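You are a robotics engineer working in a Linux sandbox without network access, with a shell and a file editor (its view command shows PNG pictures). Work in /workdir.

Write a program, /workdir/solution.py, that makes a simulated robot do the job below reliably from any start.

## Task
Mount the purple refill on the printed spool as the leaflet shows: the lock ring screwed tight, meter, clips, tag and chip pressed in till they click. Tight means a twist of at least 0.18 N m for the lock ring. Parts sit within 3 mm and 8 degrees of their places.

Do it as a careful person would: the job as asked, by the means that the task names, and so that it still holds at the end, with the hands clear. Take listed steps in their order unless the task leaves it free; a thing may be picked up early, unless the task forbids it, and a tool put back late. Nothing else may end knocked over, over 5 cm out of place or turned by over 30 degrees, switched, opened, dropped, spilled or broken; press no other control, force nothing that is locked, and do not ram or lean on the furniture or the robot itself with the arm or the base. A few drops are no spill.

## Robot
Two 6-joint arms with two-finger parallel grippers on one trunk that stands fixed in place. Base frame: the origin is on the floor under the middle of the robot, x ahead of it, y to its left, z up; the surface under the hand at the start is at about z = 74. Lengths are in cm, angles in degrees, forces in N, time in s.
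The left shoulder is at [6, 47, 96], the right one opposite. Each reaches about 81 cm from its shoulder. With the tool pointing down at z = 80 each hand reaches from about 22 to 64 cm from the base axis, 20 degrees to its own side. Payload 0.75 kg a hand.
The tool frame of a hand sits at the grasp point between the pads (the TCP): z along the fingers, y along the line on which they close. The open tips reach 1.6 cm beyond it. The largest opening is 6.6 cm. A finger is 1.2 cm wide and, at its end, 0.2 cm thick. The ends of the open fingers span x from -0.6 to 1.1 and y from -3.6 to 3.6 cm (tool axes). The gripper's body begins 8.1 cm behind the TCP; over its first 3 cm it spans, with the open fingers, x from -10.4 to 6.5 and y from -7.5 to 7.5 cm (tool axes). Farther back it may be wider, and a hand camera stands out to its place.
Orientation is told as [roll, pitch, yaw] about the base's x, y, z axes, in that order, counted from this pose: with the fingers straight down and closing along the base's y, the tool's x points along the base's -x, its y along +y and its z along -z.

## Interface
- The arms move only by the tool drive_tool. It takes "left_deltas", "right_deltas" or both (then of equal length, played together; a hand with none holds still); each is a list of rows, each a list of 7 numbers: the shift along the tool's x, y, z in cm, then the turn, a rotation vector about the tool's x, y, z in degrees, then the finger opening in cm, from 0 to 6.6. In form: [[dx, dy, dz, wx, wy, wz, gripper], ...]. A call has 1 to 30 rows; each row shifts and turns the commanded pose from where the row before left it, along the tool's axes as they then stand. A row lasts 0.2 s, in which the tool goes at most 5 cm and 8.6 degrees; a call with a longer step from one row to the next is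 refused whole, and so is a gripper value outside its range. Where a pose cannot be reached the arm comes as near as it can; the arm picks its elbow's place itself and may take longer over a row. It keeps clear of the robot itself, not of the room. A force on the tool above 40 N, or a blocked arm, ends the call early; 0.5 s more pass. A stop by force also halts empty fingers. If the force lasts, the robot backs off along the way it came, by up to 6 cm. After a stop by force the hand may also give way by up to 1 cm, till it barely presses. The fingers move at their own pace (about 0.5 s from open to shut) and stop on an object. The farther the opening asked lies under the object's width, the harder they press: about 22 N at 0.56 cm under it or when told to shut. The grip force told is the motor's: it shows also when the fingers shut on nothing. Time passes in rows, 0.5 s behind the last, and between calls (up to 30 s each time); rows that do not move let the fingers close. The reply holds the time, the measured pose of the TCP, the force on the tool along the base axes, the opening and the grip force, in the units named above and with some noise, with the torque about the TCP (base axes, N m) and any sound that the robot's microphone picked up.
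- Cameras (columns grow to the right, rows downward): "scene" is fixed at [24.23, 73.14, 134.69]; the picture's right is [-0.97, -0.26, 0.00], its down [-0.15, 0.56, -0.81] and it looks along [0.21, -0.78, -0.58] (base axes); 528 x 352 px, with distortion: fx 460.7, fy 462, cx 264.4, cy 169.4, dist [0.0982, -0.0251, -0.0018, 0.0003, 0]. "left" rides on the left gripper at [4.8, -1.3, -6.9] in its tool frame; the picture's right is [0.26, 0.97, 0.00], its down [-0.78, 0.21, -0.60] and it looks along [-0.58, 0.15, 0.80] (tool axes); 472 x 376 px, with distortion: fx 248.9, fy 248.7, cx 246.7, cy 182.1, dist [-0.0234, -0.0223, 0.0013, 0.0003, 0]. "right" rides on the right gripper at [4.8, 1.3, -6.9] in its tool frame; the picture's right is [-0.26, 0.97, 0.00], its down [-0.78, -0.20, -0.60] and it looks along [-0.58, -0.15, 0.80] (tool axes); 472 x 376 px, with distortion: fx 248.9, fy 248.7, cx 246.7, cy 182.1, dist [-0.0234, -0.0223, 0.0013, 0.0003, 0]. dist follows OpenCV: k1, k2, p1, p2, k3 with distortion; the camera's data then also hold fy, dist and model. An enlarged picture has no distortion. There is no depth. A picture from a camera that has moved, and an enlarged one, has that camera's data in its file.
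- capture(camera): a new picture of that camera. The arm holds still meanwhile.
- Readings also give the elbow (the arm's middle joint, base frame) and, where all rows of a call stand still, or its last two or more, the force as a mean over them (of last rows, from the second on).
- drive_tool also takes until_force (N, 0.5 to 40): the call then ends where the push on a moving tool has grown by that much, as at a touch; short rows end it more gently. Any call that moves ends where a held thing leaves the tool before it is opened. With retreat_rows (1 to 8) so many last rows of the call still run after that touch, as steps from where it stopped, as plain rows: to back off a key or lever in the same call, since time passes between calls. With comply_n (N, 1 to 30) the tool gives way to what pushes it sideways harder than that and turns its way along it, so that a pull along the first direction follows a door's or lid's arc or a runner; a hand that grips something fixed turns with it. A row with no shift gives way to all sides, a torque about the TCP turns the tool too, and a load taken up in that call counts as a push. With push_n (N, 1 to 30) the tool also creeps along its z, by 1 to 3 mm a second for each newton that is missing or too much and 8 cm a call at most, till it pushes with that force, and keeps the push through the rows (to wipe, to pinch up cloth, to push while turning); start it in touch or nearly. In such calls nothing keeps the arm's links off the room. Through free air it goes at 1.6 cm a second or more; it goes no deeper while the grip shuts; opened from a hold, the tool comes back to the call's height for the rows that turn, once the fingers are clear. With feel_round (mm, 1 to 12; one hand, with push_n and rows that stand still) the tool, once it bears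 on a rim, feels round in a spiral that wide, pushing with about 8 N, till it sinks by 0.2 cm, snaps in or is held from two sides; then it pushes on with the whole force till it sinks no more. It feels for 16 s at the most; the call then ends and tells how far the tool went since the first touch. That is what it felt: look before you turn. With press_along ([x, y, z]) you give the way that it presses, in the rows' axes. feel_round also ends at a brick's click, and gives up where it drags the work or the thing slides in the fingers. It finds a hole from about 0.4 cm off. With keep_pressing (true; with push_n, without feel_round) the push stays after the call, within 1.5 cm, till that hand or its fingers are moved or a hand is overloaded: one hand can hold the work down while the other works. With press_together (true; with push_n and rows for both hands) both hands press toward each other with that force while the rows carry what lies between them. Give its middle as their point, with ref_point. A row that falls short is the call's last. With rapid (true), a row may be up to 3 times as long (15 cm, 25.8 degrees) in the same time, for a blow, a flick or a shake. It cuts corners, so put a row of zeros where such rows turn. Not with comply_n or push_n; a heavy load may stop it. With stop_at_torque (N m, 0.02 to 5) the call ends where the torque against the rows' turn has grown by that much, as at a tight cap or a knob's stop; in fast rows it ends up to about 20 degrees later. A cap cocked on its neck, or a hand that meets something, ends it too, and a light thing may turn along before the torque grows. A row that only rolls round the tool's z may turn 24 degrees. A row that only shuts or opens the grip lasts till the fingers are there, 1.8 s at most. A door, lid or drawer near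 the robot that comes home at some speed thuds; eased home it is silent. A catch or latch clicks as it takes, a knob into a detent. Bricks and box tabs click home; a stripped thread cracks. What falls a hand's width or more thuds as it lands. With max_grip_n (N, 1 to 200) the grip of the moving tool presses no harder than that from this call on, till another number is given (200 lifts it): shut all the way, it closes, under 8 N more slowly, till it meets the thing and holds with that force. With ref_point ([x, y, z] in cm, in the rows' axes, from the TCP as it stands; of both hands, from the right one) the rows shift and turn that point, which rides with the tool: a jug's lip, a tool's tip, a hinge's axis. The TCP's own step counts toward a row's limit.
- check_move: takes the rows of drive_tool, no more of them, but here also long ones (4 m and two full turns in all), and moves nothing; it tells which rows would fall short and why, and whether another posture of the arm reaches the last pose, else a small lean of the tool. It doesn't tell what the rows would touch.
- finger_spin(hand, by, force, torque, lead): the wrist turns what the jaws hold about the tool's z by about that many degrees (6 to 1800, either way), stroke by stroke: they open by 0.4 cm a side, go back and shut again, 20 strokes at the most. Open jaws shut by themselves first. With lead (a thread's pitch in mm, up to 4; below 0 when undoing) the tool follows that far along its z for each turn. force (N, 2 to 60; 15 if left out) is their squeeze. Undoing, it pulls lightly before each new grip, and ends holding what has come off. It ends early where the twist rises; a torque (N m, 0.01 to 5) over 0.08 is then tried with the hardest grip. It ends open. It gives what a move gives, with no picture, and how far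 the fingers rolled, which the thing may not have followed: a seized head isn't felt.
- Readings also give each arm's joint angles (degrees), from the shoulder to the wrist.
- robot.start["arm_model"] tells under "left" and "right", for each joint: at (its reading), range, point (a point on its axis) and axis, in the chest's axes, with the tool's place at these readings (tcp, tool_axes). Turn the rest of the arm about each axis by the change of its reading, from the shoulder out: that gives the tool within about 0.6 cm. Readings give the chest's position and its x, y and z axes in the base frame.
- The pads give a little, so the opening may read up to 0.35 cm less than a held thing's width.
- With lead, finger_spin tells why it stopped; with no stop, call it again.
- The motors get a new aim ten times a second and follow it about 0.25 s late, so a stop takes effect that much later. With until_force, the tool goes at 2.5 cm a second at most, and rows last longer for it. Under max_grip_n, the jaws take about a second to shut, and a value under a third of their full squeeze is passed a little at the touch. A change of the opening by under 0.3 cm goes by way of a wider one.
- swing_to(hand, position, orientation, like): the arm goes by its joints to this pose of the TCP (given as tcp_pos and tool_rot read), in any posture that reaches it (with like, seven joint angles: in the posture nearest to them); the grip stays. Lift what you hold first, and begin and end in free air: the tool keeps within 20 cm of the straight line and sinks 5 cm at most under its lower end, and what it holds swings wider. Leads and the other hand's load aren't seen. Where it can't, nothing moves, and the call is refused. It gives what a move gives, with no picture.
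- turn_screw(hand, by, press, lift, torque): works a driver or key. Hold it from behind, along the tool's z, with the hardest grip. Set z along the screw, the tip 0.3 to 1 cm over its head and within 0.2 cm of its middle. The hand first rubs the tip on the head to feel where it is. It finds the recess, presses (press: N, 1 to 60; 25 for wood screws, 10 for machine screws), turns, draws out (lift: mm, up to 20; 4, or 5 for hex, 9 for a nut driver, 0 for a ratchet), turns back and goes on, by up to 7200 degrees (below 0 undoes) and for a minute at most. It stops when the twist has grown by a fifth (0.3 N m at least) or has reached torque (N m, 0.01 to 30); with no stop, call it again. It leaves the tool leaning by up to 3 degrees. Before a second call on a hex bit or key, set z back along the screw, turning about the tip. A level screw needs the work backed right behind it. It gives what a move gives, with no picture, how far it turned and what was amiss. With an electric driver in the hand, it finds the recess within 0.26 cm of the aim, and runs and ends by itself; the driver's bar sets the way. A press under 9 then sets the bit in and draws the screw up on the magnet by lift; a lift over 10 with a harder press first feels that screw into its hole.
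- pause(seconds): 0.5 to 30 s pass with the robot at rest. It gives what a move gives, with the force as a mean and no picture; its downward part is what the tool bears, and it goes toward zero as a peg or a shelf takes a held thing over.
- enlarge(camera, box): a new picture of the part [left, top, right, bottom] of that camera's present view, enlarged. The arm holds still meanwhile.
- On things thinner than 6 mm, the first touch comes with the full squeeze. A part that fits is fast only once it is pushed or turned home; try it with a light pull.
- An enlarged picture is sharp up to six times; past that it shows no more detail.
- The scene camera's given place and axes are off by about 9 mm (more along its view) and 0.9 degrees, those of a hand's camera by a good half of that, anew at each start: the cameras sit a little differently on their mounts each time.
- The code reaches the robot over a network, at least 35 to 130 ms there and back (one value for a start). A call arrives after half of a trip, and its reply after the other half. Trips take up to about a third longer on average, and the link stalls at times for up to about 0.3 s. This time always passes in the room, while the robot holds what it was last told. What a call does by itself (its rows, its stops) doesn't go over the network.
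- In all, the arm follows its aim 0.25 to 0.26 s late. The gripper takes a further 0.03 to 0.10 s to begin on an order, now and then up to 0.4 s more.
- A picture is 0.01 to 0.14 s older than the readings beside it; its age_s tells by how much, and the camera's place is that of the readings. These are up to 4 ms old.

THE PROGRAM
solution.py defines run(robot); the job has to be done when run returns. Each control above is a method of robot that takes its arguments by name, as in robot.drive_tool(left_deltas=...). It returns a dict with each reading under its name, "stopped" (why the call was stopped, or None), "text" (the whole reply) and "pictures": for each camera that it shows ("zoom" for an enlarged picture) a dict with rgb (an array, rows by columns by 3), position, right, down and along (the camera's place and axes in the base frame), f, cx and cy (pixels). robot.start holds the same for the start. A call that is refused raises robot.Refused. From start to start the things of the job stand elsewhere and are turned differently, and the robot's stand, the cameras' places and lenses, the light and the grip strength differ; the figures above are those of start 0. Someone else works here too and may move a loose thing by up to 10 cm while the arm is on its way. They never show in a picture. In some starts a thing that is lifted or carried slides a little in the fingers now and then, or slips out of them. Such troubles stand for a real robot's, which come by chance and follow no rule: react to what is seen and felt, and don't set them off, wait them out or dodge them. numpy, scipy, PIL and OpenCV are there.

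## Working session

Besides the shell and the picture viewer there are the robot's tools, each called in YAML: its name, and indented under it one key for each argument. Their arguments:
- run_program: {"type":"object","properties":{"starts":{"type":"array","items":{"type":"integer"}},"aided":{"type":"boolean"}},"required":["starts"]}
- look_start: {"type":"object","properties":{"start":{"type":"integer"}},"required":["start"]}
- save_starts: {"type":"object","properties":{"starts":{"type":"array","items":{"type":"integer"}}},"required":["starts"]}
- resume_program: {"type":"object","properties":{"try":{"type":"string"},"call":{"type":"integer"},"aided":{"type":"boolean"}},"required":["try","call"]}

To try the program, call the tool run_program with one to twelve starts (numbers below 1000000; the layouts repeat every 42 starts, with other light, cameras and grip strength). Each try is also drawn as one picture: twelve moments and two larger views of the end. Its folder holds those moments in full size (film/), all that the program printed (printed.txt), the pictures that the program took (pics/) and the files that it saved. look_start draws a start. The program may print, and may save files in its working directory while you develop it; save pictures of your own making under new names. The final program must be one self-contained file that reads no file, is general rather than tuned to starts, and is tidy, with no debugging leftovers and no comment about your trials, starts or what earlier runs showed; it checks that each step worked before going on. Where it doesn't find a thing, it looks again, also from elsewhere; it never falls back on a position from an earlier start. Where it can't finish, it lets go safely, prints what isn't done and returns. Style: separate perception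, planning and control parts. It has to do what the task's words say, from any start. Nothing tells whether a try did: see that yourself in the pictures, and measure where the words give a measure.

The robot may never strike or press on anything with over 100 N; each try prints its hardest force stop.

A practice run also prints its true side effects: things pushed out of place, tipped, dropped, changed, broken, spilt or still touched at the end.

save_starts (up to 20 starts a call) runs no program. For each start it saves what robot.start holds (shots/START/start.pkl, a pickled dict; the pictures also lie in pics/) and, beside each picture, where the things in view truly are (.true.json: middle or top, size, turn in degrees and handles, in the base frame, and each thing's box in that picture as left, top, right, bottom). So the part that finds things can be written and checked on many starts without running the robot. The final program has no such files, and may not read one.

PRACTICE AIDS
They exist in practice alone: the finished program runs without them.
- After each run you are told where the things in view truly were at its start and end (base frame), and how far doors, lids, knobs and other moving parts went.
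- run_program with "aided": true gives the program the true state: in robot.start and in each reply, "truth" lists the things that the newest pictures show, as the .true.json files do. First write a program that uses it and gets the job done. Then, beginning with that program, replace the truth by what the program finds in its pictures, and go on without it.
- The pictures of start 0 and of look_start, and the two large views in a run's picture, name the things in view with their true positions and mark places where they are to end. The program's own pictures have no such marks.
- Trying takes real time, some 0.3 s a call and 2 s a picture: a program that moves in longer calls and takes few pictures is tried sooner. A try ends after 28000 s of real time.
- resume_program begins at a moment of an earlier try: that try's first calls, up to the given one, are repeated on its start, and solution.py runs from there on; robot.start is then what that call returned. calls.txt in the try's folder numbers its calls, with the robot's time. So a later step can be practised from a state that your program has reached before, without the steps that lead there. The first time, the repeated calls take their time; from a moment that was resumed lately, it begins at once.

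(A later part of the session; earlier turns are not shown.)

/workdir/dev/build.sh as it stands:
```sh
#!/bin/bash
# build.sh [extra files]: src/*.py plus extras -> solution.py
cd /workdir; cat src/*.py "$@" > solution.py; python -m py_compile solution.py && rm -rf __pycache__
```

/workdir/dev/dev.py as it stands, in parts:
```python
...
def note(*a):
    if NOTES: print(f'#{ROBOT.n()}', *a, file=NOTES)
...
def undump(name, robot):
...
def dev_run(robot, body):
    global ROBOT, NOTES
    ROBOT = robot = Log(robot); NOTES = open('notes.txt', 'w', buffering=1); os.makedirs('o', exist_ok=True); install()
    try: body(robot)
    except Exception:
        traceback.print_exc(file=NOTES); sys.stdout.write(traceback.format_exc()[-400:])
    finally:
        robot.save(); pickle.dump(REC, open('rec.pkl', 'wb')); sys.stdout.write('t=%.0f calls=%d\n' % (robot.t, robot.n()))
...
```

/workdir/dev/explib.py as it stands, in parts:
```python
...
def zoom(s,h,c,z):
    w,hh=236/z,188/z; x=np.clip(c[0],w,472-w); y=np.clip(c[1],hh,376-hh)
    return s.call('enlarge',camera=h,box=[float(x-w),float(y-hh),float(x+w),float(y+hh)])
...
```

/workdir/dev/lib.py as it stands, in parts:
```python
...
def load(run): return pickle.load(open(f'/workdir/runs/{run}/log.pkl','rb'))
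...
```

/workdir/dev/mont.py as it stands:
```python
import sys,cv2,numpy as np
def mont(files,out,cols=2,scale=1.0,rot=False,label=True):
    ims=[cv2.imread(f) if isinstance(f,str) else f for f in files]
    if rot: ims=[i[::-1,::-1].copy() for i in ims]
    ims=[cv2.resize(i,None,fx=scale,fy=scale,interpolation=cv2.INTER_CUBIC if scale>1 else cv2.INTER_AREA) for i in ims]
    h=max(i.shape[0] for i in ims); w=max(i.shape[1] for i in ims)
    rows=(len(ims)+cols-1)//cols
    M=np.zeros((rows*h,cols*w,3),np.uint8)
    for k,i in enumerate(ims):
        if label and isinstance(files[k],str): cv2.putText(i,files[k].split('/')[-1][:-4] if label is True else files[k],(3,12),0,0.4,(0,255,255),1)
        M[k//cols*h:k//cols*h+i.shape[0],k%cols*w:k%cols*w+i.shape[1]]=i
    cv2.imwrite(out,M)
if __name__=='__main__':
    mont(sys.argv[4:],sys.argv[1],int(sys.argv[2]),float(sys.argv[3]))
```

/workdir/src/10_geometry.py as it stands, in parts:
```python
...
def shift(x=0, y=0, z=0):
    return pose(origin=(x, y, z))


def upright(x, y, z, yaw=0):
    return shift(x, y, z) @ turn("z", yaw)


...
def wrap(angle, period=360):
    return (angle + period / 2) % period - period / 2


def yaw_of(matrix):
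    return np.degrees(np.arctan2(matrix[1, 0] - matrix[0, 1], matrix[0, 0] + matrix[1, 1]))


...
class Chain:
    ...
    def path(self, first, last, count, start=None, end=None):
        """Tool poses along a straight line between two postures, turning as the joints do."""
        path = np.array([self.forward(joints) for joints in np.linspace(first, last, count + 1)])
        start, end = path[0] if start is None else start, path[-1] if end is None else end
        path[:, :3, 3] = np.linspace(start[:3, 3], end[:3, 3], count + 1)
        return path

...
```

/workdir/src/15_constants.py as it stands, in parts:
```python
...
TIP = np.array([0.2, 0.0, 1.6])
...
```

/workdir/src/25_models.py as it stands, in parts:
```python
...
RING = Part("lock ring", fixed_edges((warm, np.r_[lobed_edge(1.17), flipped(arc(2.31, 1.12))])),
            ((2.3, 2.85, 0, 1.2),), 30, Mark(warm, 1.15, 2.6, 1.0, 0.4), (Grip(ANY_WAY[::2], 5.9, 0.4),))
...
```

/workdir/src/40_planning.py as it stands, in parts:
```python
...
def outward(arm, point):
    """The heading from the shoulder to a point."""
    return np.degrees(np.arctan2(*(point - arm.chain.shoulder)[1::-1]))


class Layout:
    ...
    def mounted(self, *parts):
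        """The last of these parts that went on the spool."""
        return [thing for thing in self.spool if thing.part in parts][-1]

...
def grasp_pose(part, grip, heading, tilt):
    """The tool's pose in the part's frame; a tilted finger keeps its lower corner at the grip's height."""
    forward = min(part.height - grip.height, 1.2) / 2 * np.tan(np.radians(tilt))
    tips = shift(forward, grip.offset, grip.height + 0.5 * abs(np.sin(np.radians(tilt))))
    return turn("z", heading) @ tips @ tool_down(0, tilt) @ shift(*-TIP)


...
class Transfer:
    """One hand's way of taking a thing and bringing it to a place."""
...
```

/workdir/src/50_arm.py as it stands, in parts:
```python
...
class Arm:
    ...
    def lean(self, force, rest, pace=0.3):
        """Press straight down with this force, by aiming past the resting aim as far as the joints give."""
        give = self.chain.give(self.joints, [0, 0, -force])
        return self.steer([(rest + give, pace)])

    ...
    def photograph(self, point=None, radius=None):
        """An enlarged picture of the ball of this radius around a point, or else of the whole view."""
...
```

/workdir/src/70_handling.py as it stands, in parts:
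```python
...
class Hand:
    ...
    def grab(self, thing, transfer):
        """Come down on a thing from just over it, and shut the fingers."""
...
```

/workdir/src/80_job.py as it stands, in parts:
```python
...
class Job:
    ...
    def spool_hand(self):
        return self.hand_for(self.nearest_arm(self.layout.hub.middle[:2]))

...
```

resume_program:
  try: "042_start54"
  call: 463
  aided: true

```text
start 54: the program ran to its end; ended at 712 s after 118 calls; force stops 0; side effects: reel ring is still touched; picture: runs/043_start54/film.png
truly, at the start (base frame, cm): spool hub middle [51.7, 5.7, 77.5], turned -4.0 degrees; refill coil middle [48.9, 21.9, 76.1], turned -96.0 degrees; spool flange middle [35.7, -25.1, 74.6], turned 85.0 degrees; desiccant pod middle [30.0, 4.2, 76.8], turned -7.0 degrees; lock ring middle [38.5, 1.1, 74.6], turned -119.0 degrees; humidity meter middle [37.6, 19.9, 74.8], turned -42.0 degrees; filament clip middle [53.6, -22.6, 74.6], turned 106.0 degrees; filament clip middle [28.2, 28.6, 74.6], turned -4.0 degrees; material tag middle [38.0, 8.9, 74.6], turned -63.0 degrees; colour chip middle [33.7, -14.2, 74.6], turned 50.0 degrees; blue pulley middle [42.0, 33.0, 74.8], turned 90.0 degrees; brown mailer right inner wall middle [37.3, 42.9, 74.1], turned to -0.0 degrees (shut 90.0, open 0.0); brown mailer right wall top middle [37.3, 46.2, 74.1], turned to -0.0 degrees (shut 90.0, open 0.0)
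truly, at the end (base frame, cm): spool hub middle [36.6, -4.9, 77.5], turned -170.0 degrees; refill coil middle [36.7, -5.0, 76.5], turned 50.0 degrees; spool flange middle [36.6, -4.9, 79.2], turned -170.0 degrees; desiccant pod middle [30.0, 4.2, 76.8], turned -7.0 degrees; lock ring middle [36.6, -4.9, 80.5], turned -142.0 degrees; humidity meter middle [37.6, 19.9, 74.8], turned -42.0 degrees; filament clip middle [53.6, -22.6, 74.6], turned 106.0 degrees; filament clip middle [28.2, 28.6, 74.6], turned -4.0 degrees; material tag middle [38.0, 8.9, 74.6], turned -63.0 degrees; colour chip middle [33.7, -14.2, 74.6], turned 50.0 degrees; brown mailer right inner wall middle [37.3, 42.9, 74.1], turned to -0.0 degrees (shut 90.0, open 0.0); brown mailer right front ear middle [29.2, 50.8, 74.1], turned to -0.0 degrees (shut 90.0, open 0.0); brown mailer right wall top middle [37.3, 46.2, 74.1], turned to -0.0 degrees (shut 90.0, open 0.0); blue pulley middle [42.0, 33.0, 74.8], turned 90.0 degrees; brown mailer right outer wall middle [37.3, 49.6, 74.1], turned to -0.0 degrees (shut 90.0, open 0.0); brown mailer right back ear middle [45.4, 50.8, 74.1], turned to 0.0 degrees (shut 90.0, open 0.0)
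truly, parts that move: brown mailer right inner wall turns from 90 (shut) to 0 (open) degrees: -0 at the start, -0 to -0 on the way, -0 at the end; brown mailer right wall top turns from 90 (shut) to 0 (open) degrees: -0 at the start, -0 to -0 on the way, -0 at the end; brown mailer right outer wall turns from 90 (shut) to 0 (open) degrees: -0 at the start, -0 to -0 on the way, -0 at the end; brown mailer right back ear turns from 90 (shut) to 0 (open) degrees: 0 at the start, 0 to 0 on the way, 0 at the end; brown mailer right lid wing turns from 90 (shut) to 0 (open) degrees: 0 at the start, 0 to 0 on the way, 0 at the end; brown mailer right front ear turns from 90 (shut) to 0 (open) degrees: -0 at the start, -0 to -0 on the way, -0 at the end
t=712 calls=581
```

```bash
cd /workdir; R=$(ls runs | tail -1); echo $R; grep " U " runs/$R/notes.txt | cut -c1-140; tail -3 runs/$R/notes.txt | cut -c1-200
```

```text
043_start54
#471 U start {'lock ring': 156.0, 'spool flange': 177.0, 'spool hub': 178.0}
#476 U 2 Tz -0.07 {'lock ring': 158.0, 'spool flange': 179.0, 'spool hub': 179.0}
#481 U 2 Tz -0.08 {'lock ring': 160.0, 'spool flange': -179.0, 'spool hub': -179.0}
#486 U 2 Tz -0.06 {'lock ring': 161.0, 'spool flange': -177.0, 'spool hub': -177.0}
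#491 U 2 Tz -0.06 {'lock ring': 163.0, 'spool flange': -175.0, 'spool hub': -175.0}
#496 U 6 Tz -0.09 {'lock ring': 166.0, 'spool flange': -173.0, 'spool hub': -173.0}
#501 U 6 Tz -0.13 {'lock ring': 169.0, 'spool flange': -170.0, 'spool hub': -170.0}
#506 U 6 Tz -0.11 {'lock ring': 172.0, 'spool flange': -170.0, 'spool hub': -170.0}
#511 U 10 Tz -0.07 {'lock ring': 175.0, 'spool flange': -169.0, 'spool hub': -170.0}
#516 U 10 Tz -0.06 {'lock ring': 178.0, 'spool flange': -169.0, 'spool hub': -170.0}
#521 U 10 Tz -0.05 {'lock ring': -179.0, 'spool flange': -169.0, 'spool hub': -170.0}
#526 U 14 Tz -0.04 {'lock ring': -176.0, 'spool flange': -169.0, 'spool hub': -170.0}
#531 U 14 Tz -0.04 {'lock ring': -173.0, 'spool flange': -169.0, 'spool hub': -170.0}
#536 U 14 Tz -0.02 {'lock ring': -170.0, 'spool flange': -170.0, 'spool hub': -170.0}
#541 U 18 Tz -0.06 {'lock ring': -167.0, 'spool flange': -170.0, 'spool hub': -170.0}
#546 U 18 Tz -0.05 {'lock ring': -164.0, 'spool flange': -170.0, 'spool hub': -170.0}
#551 U 18 Tz -0.07 {'lock ring': -161.0, 'spool flange': -170.0, 'spool hub': -170.0}
#556 U 22 Tz -0.05 {'lock ring': -158.0, 'spool flange': -170.0, 'spool hub': -170.0}
#561 U 22 Tz -0.04 {'lock ring': -154.0, 'spool flange': -170.0, 'spool hub': -170.0}
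#566 U 22 Tz -0.03 {'lock ring': -152.0, 'spool flange': -170.0, 'spool hub': -170.0}
#571 U 22 Tz -0.05 {'lock ring': -148.0, 'spool flange': -170.0, 'spool hub': -170.0}
#576 U 22 Tz -0.05 {'lock ring': -146.0, 'spool flange': -170.0, 'spool hub': -170.0}
#581 U 22 Tz -0.06 {'lock ring': -142.0, 'spool flange': -170.0, 'spool hub': -170.0}
#576 U 22 Tz -0.05 {'lock ring': -146.0, 'spool flange': -170.0, 'spool hub': -170.0}
#577   lean 22 J6 30 Tz -0.04 z 81.99 F[ 2.1  0.8 20.2]
#581 U 22 Tz -0.06 {'lock ring': -142.0, 'spool flange': -170.0, 'spool hub': -170.0}
```

```bash
cd /workdir/dev; cat > undo2.py <<'EOF'
CALL = 463
def run(robot):
    def body(robot):
        global JOB, BASE
        BASE = CALL; JOB = J = undump(f'/workdir/runs/042_start54/st_{CALL}.pkl', robot)
        hand = J.spool_hand(); arm = hand.arm; ring = J.layout.mounted(RING); grip = RING.grips[0]
        def rel():
            arm.photograph(ring.middle, 9)
            T = {t['name']: t for t in ROBOT.seen}
            return '%.0f fl %.0f hub %.0f' % (wrap(T['lock ring']['yaw'] - T['spool hub']['yaw']), T['spool flange']['yaw'], T['spool hub']['yaw'])
        ring.place = upright(*ring.place[:3, 3], yaw_of(ring.place))
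        heading = round(wrap(outward(arm, ring.middle) - 0 - yaw_of(ring.place)) / 30) * 30
        hand.grab(ring, Transfer(arm, grip, grasp_pose(RING, grip, heading, 0) @ shift(x=TIP[0]), ring.place))
        cw = -np.sign(arm.chain.axes[5, 2]); rest = arm.aim.copy(); arm.lean(26, rest); j0 = arm.joints[5]; a0 = arm.aim[5]
        note('U start', rel())
        for step in [0.5] * 8 + [-1] * 20 + [1] * 24:
            rest[5] += cw * np.radians(step)
            arm.lean(26, rest, 3.0)
            note('U', step, 'aim %.1f J %.1f' % (cw * np.degrees(arm.aim[5] - a0), cw * np.degrees(arm.joints[5] - j0)), 'Tz %.2f' % arm.twist, rel())
    dev_run(robot, body)
EOF
cd ..; dev/build.sh dev/dev.py dev/undo2.py
```

```text
(no output)
```

resume_program:
  try: "042_start54"
  call: 463
  aided: true

```text
start 54: the program ran to its end; ended at 670 s after 112 calls; force stops 0; side effects: reel ring is still touched; picture: runs/044_start54/film.png
truly, at the start (base frame, cm): spool hub middle [51.7, 5.7, 77.5], turned -4.0 degrees; refill coil middle [48.9, 21.9, 76.1], turned -96.0 degrees; spool flange middle [35.7, -25.1, 74.6], turned 85.0 degrees; desiccant pod middle [30.0, 4.2, 76.8], turned -7.0 degrees; lock ring middle [38.5, 1.1, 74.6], turned -119.0 degrees; humidity meter middle [37.6, 19.9, 74.8], turned -42.0 degrees; filament clip middle [53.6, -22.6, 74.6], turned 106.0 degrees; filament clip middle [28.2, 28.6, 74.6], turned -4.0 degrees; material tag middle [38.0, 8.9, 74.6], turned -63.0 degrees; colour chip middle [33.7, -14.2, 74.6], turned 50.0 degrees; blue pulley middle [42.0, 33.0, 74.8], turned 90.0 degrees; brown mailer right inner wall middle [37.3, 42.9, 74.1], turned to -0.0 degrees (shut 90.0, open 0.0); brown mailer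 right wall top middle [37.3, 46.2, 74.1], turned to -0.0 degrees (shut 90.0, open 0.0)
truly, at the end (base frame, cm): spool hub middle [36.1, -4.7, 77.5], turned 177.0 degrees; refill coil middle [36.1, -4.7, 76.5], turned 37.0 degrees; spool flange middle [36.1, -4.7, 79.2], turned 177.0 degrees; desiccant pod middle [30.0, 4.2, 76.8], turned -7.0 degrees; lock ring middle [36.1, -4.7, 80.4], turned 156.0 degrees; humidity meter middle [37.6, 19.9, 74.8], turned -42.0 degrees; filament clip middle [53.6, -22.6, 74.6], turned 106.0 degrees; filament clip middle [28.2, 28.6, 74.6], turned -4.0 degrees; material tag middle [38.0, 8.9, 74.6], turned -63.0 degrees; colour chip middle [33.7, -14.2, 74.6], turned 50.0 degrees; brown mailer right inner wall middle [37.3, 42.9, 74.1], turned to -0.0 degrees (shut 90.0, open 0.0); brown mailer right front ear middle [29.2, 50.8, 74.1], turned to -0.0 degrees (shut 90.0, open 0.0); brown mailer right wall top middle [37.3, 46.2, 74.1], turned to -0.0 degrees (shut 90.0, open 0.0); blue pulley middle [42.0, 33.0, 74.8], turned 90.0 degrees; brown mailer right outer wall middle [37.3, 49.6, 74.1], turned to -0.0 degrees (shut 90.0, open 0.0); brown mailer right back ear middle [45.4, 50.8, 74.1], turned to 0.0 degrees (shut 90.0, open 0.0)
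truly, parts that move: brown mailer right inner wall turns from 90 (shut) to 0 (open) degrees: -0 at the start, -0 to -0 on the way, -0 at the end; brown mailer right wall top turns from 90 (shut) to 0 (open) degrees: -0 at the start, -0 to -0 on the way, -0 at the end; brown mailer right front ear turns from 90 (shut) to 0 (open) degrees: -0 at the start, -0 to -0 on the way, -0 at the end; brown mailer right outer wall turns from 90 (shut) to 0 (open) degrees: -0 at the start, -0 to -0 on the way, -0 at the end; brown mailer right back ear turns from 90 (shut) to 0 (open) degrees: 0 at the start, 0 to 0 on the way, 0 at the end
t=670 calls=575
```

```bash
cd /workdir; R=$(ls runs | tail -1); echo $R; grep " U " runs/$R/notes.txt | cut -d' ' -f3- | cut -c1-140
```

```text
044_start54
start -22 fl 178 hub 178
0.5 aim 0.5 J 0.1 Tz -0.03 -22 fl 178 hub 178
0.5 aim 1.0 J 0.2 Tz 0.10 -22 fl 178 hub 178
0.5 aim 1.5 J 0.2 Tz 0.15 -22 fl 178 hub 178
0.5 aim 2.0 J 0.2 Tz 0.16 -22 fl 178 hub 178
0.5 aim 2.5 J 0.2 Tz 0.25 -22 fl 178 hub 178
0.5 aim 3.0 J 0.4 Tz 0.30 -22 fl 178 hub 178
0.5 aim 3.5 J 1.0 Tz 0.31 -22 fl 178 hub 178
0.5 aim 4.0 J 2.5 Tz 0.16 -22 fl 178 hub 178
-1 aim 3.0 J 2.5 Tz 0.12 -22 fl 178 hub 178
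-1 aim 2.0 J 2.4 Tz -0.05 -22 fl 178 hub 178
-1 aim 1.0 J 2.4 Tz -0.21 -22 fl 178 hub 178
-1 aim -0.0 J 2.2 Tz -0.34 -22 fl 178 hub 178
-1 aim -1.0 J 0.1 Tz -0.15 -20 fl 178 hub 178
-1 aim -2.0 J -0.7 Tz -0.20 -19 fl 178 hub 178
-1 aim -3.0 J -2.0 Tz -0.16 -17 fl 178 hub 178
-1 aim -4.0 J -3.7 Tz -0.08 -16 fl 178 hub 178
-1 aim -5.0 J -3.9 Tz -0.15 -15 fl 178 hub 178
-1 aim -6.0 J -5.6 Tz -0.06 -14 fl 178 hub 178
-1 aim -7.0 J -6.5 Tz -0.06 -13 fl 178 hub 178
-1 aim -8.0 J -7.4 Tz -0.08 -12 fl 178 hub 178
-1 aim -9.0 J -8.4 Tz -0.10 -11 fl 178 hub 178
-1 aim -10.0 J -9.7 Tz -0.04 -10 fl 178 hub 178
-1 aim -11.0 J -10.5 Tz -0.01 -9 fl 178 hub 178
-1 aim -12.0 J -11.5 Tz -0.06 -8 fl 178 hub 178
-1 aim -13.0 J -12.8 Tz -0.02 -6 fl 178 hub 178
-1 aim -14.0 J -13.5 Tz -0.04 -6 fl 178 hub 178
-1 aim -15.0 J -14.9 Tz -0.04 -4 fl 178 hub 178
-1 aim -16.0 J -15.6 Tz -0.03 -4 fl 178 hub 178
1 aim -15.0 J -15.4 Tz 0.03 -4 fl 178 hub 178
1 aim -14.0 J -14.7 Tz 0.05 -4 fl 178 hub 178
1 aim -13.0 J -13.9 Tz 0.09 -5 fl 178 hub 178
1 aim -12.0 J -13.1 Tz 0.08 -6 fl 178 hub 178
1 aim -11.0 J -11.4 Tz 0.03 -8 fl 178 hub 178
1 aim -10.0 J -10.7 Tz 0.02 -8 fl 178 hub 178
1 aim -9.0 J -9.5 Tz 0.02 -9 fl 178 hub 178
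1 aim -8.0 J -8.7 Tz 0.09 -10 fl 178 hub 178
1 aim -7.0 J -7.9 Tz 0.07 -11 fl 178 hub 178
1 aim -6.0 J -6.7 Tz 0.10 -12 fl 178 hub 178
1 aim -5.0 J -5.9 Tz 0.10 -13 fl 178 hub 178
1 aim -4.0 J -5.0 Tz 0.11 -14 fl 178 hub 178
1 aim -3.0 J -4.0 Tz 0.08 -15 fl 178 hub 178
1 aim -2.0 J -3.1 Tz 0.10 -16 fl 178 hub 178
1 aim -1.0 J -2.0 Tz 0.13 -17 fl 178 hub 178
1 aim -0.0 J -1.4 Tz 0.19 -18 fl 178 hub 178
1 aim 1.0 J -0.9 Tz 0.21 -18 fl 178 hub 178
1 aim 2.0 J 0.1 Tz 0.22 -19 fl 178 hub 178
1 aim 3.0 J 0.8 Tz 0.36 -20 fl 178 hub 178
1 aim 4.0 J 1.7 Tz 0.26 -20 fl 177 hub 178
1 aim 5.0 J 2.4 Tz 0.34 -20 fl 177 hub 178
1 aim 6.0 J 3.2 Tz 0.34 -20 fl 177 hub 177
1 aim 7.0 J 4.0 Tz 0.41 -21 fl 177 hub 177
1 aim 8.0 J 4.7 Tz 0.43 -21 fl 177 hub 177
```

```bash
cd /workdir; grep -h -o "heard: [a-z ,]*" runs/04[02]_*/notes.txt | sort | uniq -c
dev/build.sh; wc solution.py; tail -4 solution.py; grep -c "truth\|open(\|pickle" solution.py; cp solution.py dev/final_v1.py
```

```text
    100 heard: snap
 2001 11245 95175 solution.py


def run(robot):
    Job(robot).run()
0
```

run_program:
  starts: [86,87]
  aided: false

```text
start 86: the program ran to its end; ended at 1123 s after 881 calls; force stops 0; side effects: none; picture: runs/045_start86/film.png
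truly, at the start (base frame, cm): spool hub middle [39.0, 1.2, 77.5], turned -90.0 degrees; refill coil middle [47.7, 21.0, 76.1], turned 34.0 degrees; spool flange middle [47.2, -16.8, 74.6], turned 4.0 degrees; desiccant pod middle [32.9, -17.7, 76.8], turned -81.0 degrees; lock ring middle [24.0, -6.0, 74.6], turned -111.0 degrees; humidity meter middle [27.1, 12.8, 74.8], turned 82.0 degrees; filament clip middle [27.3, 19.8, 74.6], turned 164.0 degrees; filament clip middle [32.5, 21.8, 74.6], turned 42.0 degrees; material tag middle [24.5, -20.2, 74.6], turned -111.0 degrees; colour chip middle [55.1, -4.9, 74.6], turned 128.0 degrees; blue pulley middle [37.0, 33.0, 74.8], turned 90.0 degrees; brown mailer right inner wall middle [32.3, 42.9, 74.1], turned to -0.0 degrees (shut 90.0, open 0.0); leaflet middle [71.5, 0.3, 87.3], turned -78.0 degrees; brown mailer right wall top middle [32.3, 46.2, 74.1], turned to -0.0 degrees (shut 90.0, open 0.0)
truly, at the end (base frame, cm): spool hub middle [37.8, 4.1, 77.5], turned 57.0 degrees; refill coil middle [37.8, 4.2, 76.5], turned -171.0 degrees; spool flange middle [37.8, 4.1, 79.2], turned 57.0 degrees; desiccant pod middle [37.8, 4.0, 77.2], turned -62.0 degrees; lock ring middle [37.8, 4.1, 80.4], turned -24.0 degrees; humidity meter middle [37.8, 4.1, 81.2], turned 57.0 degrees; filament clip middle [34.3, -1.2, 79.7], turned -123.0 degrees; filament clip middle [41.2, 9.4, 79.7], turned 57.0 degrees; material tag middle [41.6, 1.6, 79.6], turned -123.0 degrees; colour chip middle [33.9, 6.6, 79.6], turned 57.0 degrees; brown mailer right inner wall middle [32.3, 42.9, 74.1], turned to -0.0 degrees (shut 90.0, open 0.0); blue pulley middle [37.0, 33.0, 74.8], turned 90.0 degrees; brown mailer right wall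 top middle [32.3, 46.2, 74.1], turned to -0.0 degrees (shut 90.0, open 0.0); brown mailer right outer wall middle [32.3, 49.6, 74.1], turned to -0.0 degrees (shut 90.0, open 0.0); brown mailer right front ear middle [24.2, 50.8, 74.1], turned to -0.0 degrees (shut 90.0, open 0.0); brown mailer right back ear middle [40.4, 50.8, 74.1], turned to 0.0 degrees (shut 90.0, open 0.0)
truly, parts that move: brown mailer right inner wall turns from 90 (shut) to 0 (open) degrees: -0 at the start, -0 to -0 on the way, -0 at the end; brown mailer right wall top turns from 90 (shut) to 0 (open) degrees: -0 at the start, -0 to -0 on the way, -0 at the end; brown mailer right outer wall turns from 90 (shut) to 0 (open) degrees: -0 at the start, -0 to -0 on the way, -0 at the end; brown mailer right back ear turns from 90 (shut) to 0 (open) degrees: 0 at the start, 0 to 0 on the way, 0 at the end; brown mailer right front ear turns from 90 (shut) to 0 (open) degrees: -0 at the start, -0 to -0 on the way, -0 at the end; brown mailer right lid wing turns from 90 (shut) to 0 (open) degrees: 0 at the start, 0 to 0 on the way, 0 at the end
Done: the calibration.
Trouble with the hub: the hub slipped out of the fingers.
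Done: the hub.
Done: the coil.
Trouble with the flange: the flange is not on its seat.
Trouble with the flange: the flange slipped out of the fingers.
Done: the flange.
Done: the lock ring.
Done: screwing the lock ring tight.
Done: the pod.
Done: the meter.
Done: the clip.
Done: the clip.
Done: the tag.
Done: the chip.
The refill is mounted.

start 87: the program ran to its end; ended at 900 s after 651 calls; force stops 0; side effects: none; picture: runs/045_start87/film.png
truly, at the start (base frame, cm): spool hub middle [57.6, 7.6, 77.5], turned 172.0 degrees; refill coil middle [59.0, 30.2, 76.1], turned 7.0 degrees; spool flange middle [55.8, -10.6, 74.6], turned 180.0 degrees; desiccant pod middle [32.3, 19.3, 76.8], turned -102.0 degrees; lock ring middle [35.2, -2.7, 74.6], turned -85.0 degrees; humidity meter middle [38.8, 18.5, 74.8], turned -4.0 degrees; filament clip middle [41.0, -7.7, 74.6], turned 141.0 degrees; filament clip middle [45.8, 2.2, 74.6], turned 174.0 degrees; material tag middle [44.5, 18.0, 74.6], turned -105.0 degrees; colour chip middle [37.7, 4.3, 74.6], turned 108.0 degrees; blue pulley middle [47.0, 43.0, 74.8], turned 90.0 degrees
truly, at the end (base frame, cm): spool hub middle [41.1, 30.7, 77.5], turned -51.0 degrees; refill coil middle [41.1, 30.7, 76.5], turned 121.0 degrees; spool flange middle [41.1, 30.7, 79.2], turned -51.0 degrees; desiccant pod middle [41.0, 30.6, 77.2], turned -48.0 degrees; lock ring middle [41.1, 30.7, 80.4], turned 107.0 degrees; humidity meter middle [41.1, 30.7, 81.2], turned -51.0 degrees; filament clip middle [37.2, 35.6, 79.7], turned 128.0 degrees; filament clip middle [45.0, 25.8, 79.7], turned 127.0 degrees; material tag middle [37.5, 27.8, 79.6], turned -51.0 degrees; colour chip middle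 [44.7, 33.6, 79.6], turned -141.0 degrees; blue pulley middle [47.0, 43.0, 74.8], turned 90.0 degrees; brown mailer right inner wall middle [42.3, 52.9, 74.1], turned to -0.0 degrees (shut 90.0, open 0.0); brown mailer right wall top middle [42.3, 56.2, 74.1], turned to -0.0 degrees (shut 90.0, open 0.0); brown mailer right front ear middle [34.2, 60.8, 74.1], turned to -0.0 degrees (shut 90.0, open 0.0); brown mailer right outer wall middle [42.3, 59.6, 74.1], turned to -0.0 degrees (shut 90.0, open 0.0); brown mailer front wall middle [34.1, 71.5, 74.1], turned to 0.0 degrees (shut 90.0, open 0.0)
truly, parts that move: brown mailer right inner wall turns from 90 (shut) to 0 (open) degrees: -0 at the start, -0 to -0 on the way, -0 at the end; brown mailer right wall top turns from 90 (shut) to 0 (open) degrees: -0 at the start, -0 to -0 on the way, -0 at the end; brown mailer right outer wall turns from 90 (shut) to 0 (open) degrees: -0 at the start, -0 to -0 on the way, -0 at the end; brown mailer right lid wing turns from 90 (shut) to 0 (open) degrees: 0 at the start, 0 to 0 on the way, 0 at the end; brown mailer right front ear turns from 90 (shut) to 0 (open) degrees: -0 at the start, -0 to -0 on the way, -0 at the end; brown mailer front wall turns from 90 (shut) to 0 (open) degrees: 0 at the start, 0 to 0 on the way, 0 at the end; brown mailer right back ear turns from 90 (shut) to 0 (open) degrees: 0 at the start, 0 to 0 on the way, 0 at the end
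Done: the calibration.
Done: the hub.
Done: the coil.
Done: the flange.
Done: the lock ring.
Done: screwing the lock ring tight.
Done: the pod.
Done: the meter.
Done: the clip.
Done: the clip.
Done: the tag.
Trouble with the chip: the chip is not where it was.
Done: the chip.
The refill is mounted.
```

```bash
cd /workdir/runs/045_start86; ls; ls pics | wc -l; ls pics/*.png | sed 's/.*\///' | sed -n '1,6p'; head -3 calls.txt; python - <<'EOF'
import json,glob,os
fs=sorted(glob.glob('pics/*zoom.json'),key=lambda f:int(os.path.basename(f).split('_')[0]))
print(json.load(open(fs[5])).keys(), fs[5], len(fs))
calls=[l.split() for l in open('calls.txt')]
z=[c for c in calls if c[-1]=='enlarge']
for k,(f,c) in enumerate(zip(fs,z)):
    d=json.load(open(f))
    if 270<float(c[1])<560: print(os.path.basename(f)[:-10],c[0],c[1],[round(v) for v in d['position']],end=' | ')
EOF
```

```text
calls.txt
film
film.png
pics
printed.txt
solution.py
666
000_left.png
000_right.png
000_scene.png
003_zoom.png
004_zoom.png
005_zoom.png
1 2.2 s drive_tool
2 3.5 s drive_tool
3 3.5 s enlarge
dict_keys(['position', 'right', 'down', 'along', 'f', 'cx', 'cy', 'age_s']) pics/011_zoom.json 330
264 231 270.5 [28, 6, 107] | 266 233 272.4 [39, 10, 104] | 268 235 274.6 [39, 34, 106] | 269 236 274.9 [39, 34, 106] | 271 238 276.9 [27, 32, 109] | 275 241 281.0 [28, -14, 107] | 277 243 282.9 [39, -14, 105] | 280 246 287.9 [26, 10, 110] | 281 247 288.1 [26, 10, 110] | 282 248 288.2 [26, 10, 110] | 283 249 288.3 [26, 10, 110] | 284 250 288.5 [26, 10, 110] | 285 251 288.9 [26, 10, 110] | 286 252 289.2 [26, 10, 110] | 287 253 289.5 [26, 10, 110] | 290 255 297.2 [36, 12, 108] | 291 256 297.4 [36, 12, 108] | 292 257 297.6 [36, 12, 108] | 293 258 297.7 [36, 12, 108] | 295 260 300.1 [36, 36, 109] | 296 261 300.3 [36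, 36, 109] | 297 262 300.4 [36, 36, 109] | 298 263 300.6 [36, 36, 109] | 300 265 302.3 [24, 36, 112] | 301 266 302.5 [24, 36, 112] | 302 267 302.6 [24, 36, 112] | 303 268 302.8 [24, 36, 112] | 306 271 306.4 [24, -11, 110] | 307 272 306.6 [24, -11, 110] | 308 273 306.7 [24, -11, 110] | 309 274 306.9 [24, -11, 110] | 311 276 308.6 [36, -11, 108] | 312 277 308.8 [36, -11, 108] | 313 278 308.9 [36, -11, 108] | 314 279 309.1 [36, -11, 108] | 321 285 316.5 [27, 3, 100] | 324 288 319.3 [30, 2, 89] | 329 293 330.2 [30, 2, 87] | 331 295 331.7 [30, 2, 88] | 337 300 337.3 [26, 10, 111] | 338 301 337.6 [26, 10, 111] | 339 302 337.8 [26, 10, 111] | 340 303 338.0 [26, 10, 111] | 341 304 338.4 [26, 10, 111] | 342 305 338.5 [26, 10, 111] | 343 306 338.9 [26, 10, 111] | 344 307 339.2 [26, 10, 111] | 345 308 339.5 [26, 10, 111] | 347 310 341.4 [36, 12, 108] | 349 312 343.6 [36, 36, 109] | 351 314 345.5 [24, 36, 112] | 354 317 349.3 [25, -11, 110] | 357 319 351.2 [36, -11, 107] | 361 323 357.1 [28, 14, 107] | 363 325 359.0 [39, 15, 105] | 365 327 361.5 [39, 38, 106] | 367 329 363.4 [27, 40, 108] | 370 332 368.5 [27, -7, 107] | 373 334 370.4 [39, -9, 105] | 377 338 377.1 [28, 6, 107] | 379 340 379.1 [39, 10, 105] | 381 342 381.3 [39, 34, 106] | 383 344 383.2 [27, 32, 109] | 386 347 387.4 [28, -15, 107] | 388 349 389.2 [39, -14, 105] | 393 353 395.3 [26, 10, 110] | 394 354 395.4 [26, 10, 110] | 395 355 395.6 [26, 10, 110] | 396 356 395.7 [26, 10, 110] | 397 357 395.9 [26, 10, 110] | 398 358 396.2 [26, 10, 110] | 399 359 396.5 [26, 10, 110] | 400 360 396.9 [26, 10, 110] | 402 362 405.6 [36, 12, 108] | 403 363 405.8 [36, 12, 108] | 404 364 405.9 [36, 12, 108] | 405 365 406.1 [36, 12, 108] | 407 367 408.3 [36, 36, 109] | 408 368 408.4 [36, 36, 109] | 409 369 408.6 [36, 36, 109] | 410 370 408.7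 [36, 36, 109] | 412 372 410.5 [24, 36, 112] | 413 373 410.7 [24, 36, 112] | 414 374 410.8 [24, 36, 112] | 415 375 410.9 [24, 36, 112] | 419 378 414.6 [24, -11, 110] | 420 379 414.8 [24, -11, 110] | 421 380 415.0 [24, -11, 110] | 422 381 415.1 [24, -11, 110] | 424 383 417.0 [36, -11, 108] | 425 384 417.2 [36, -11, 108] | 426 385 417.3 [36, -11, 108] | 427 386 417.5 [36, -11, 108] | 433 392 425.1 [28, 6, 101] | 436 395 428.7 [37, 4, 92] | 441 399 435.7 [37, 3, 90] | 443 401 437.2 [36, 3, 92] | 448 406 444.2 [46, 23, 85] | 454 412 455.9 [46, 23, 85] | 458 415 459.9 [25, 9, 111] | 459 416 460.1 [25, 9, 111] | 460 417 460.3 [25, 9, 111] | 461 418 460.9 [25, 9, 111] | 462 419 461.1 [25, 9, 111] | 463 420 461.3 [25, 9, 111] | 464 421 461.7 [25, 9, 111] | 465 422 461.9 [25, 9, 111] | 466 423 462.3 [25, 9, 111] | 467 424 462.5 [25, 9, 111] | 468 425 462.8 [25, 9, 111] | 470 427 465.5 [32, 8, 99] | 474 431 468.4 [47, 26, 97] | 476 433 470.0 [47, 23, 85] | 480 437 477.1 [47, 23, 83] | 482 439 478.6 [47, 23, 85] | 488 444 485.4 [33, 2, 92] | 489 445 485.5 [33, 2, 92] | 492 448 490.9 [33, 2, 91] | 493 449 491.1 [33, 2, 91] | 506 461 515.5 [30, 11, 100] | 507 462 515.7 [30, 11, 100] | 511 466 519.8 [24, -8, 93] | 514 469 523.2 [20, -7, 85] | 519 474 534.0 [20, -7, 83] | 521 476 535.5 [20, -7, 84] | 527 481 541.3 [34, 2, 92] | 528 482 541.4 [34, 2, 92] | 531 485 546.6 [34, 2, 91] | 532 486 546.7 [34, 2, 91] | 533 487 546.8 [34, 2, 91] | 
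```

```bash
cd /workdir/runs/045_start86/pics; python ../../../dev/mont.py /tmp/m.png 4 0.62 $(ls 2[45]*_zoom.png | awk -F_ '$1>=236 && $1<=259' | tail -7) 321_zoom.png 329_zoom.png 331_zoom.png 433_zoom.png 441_zoom.png
```

```text
(no output)
```

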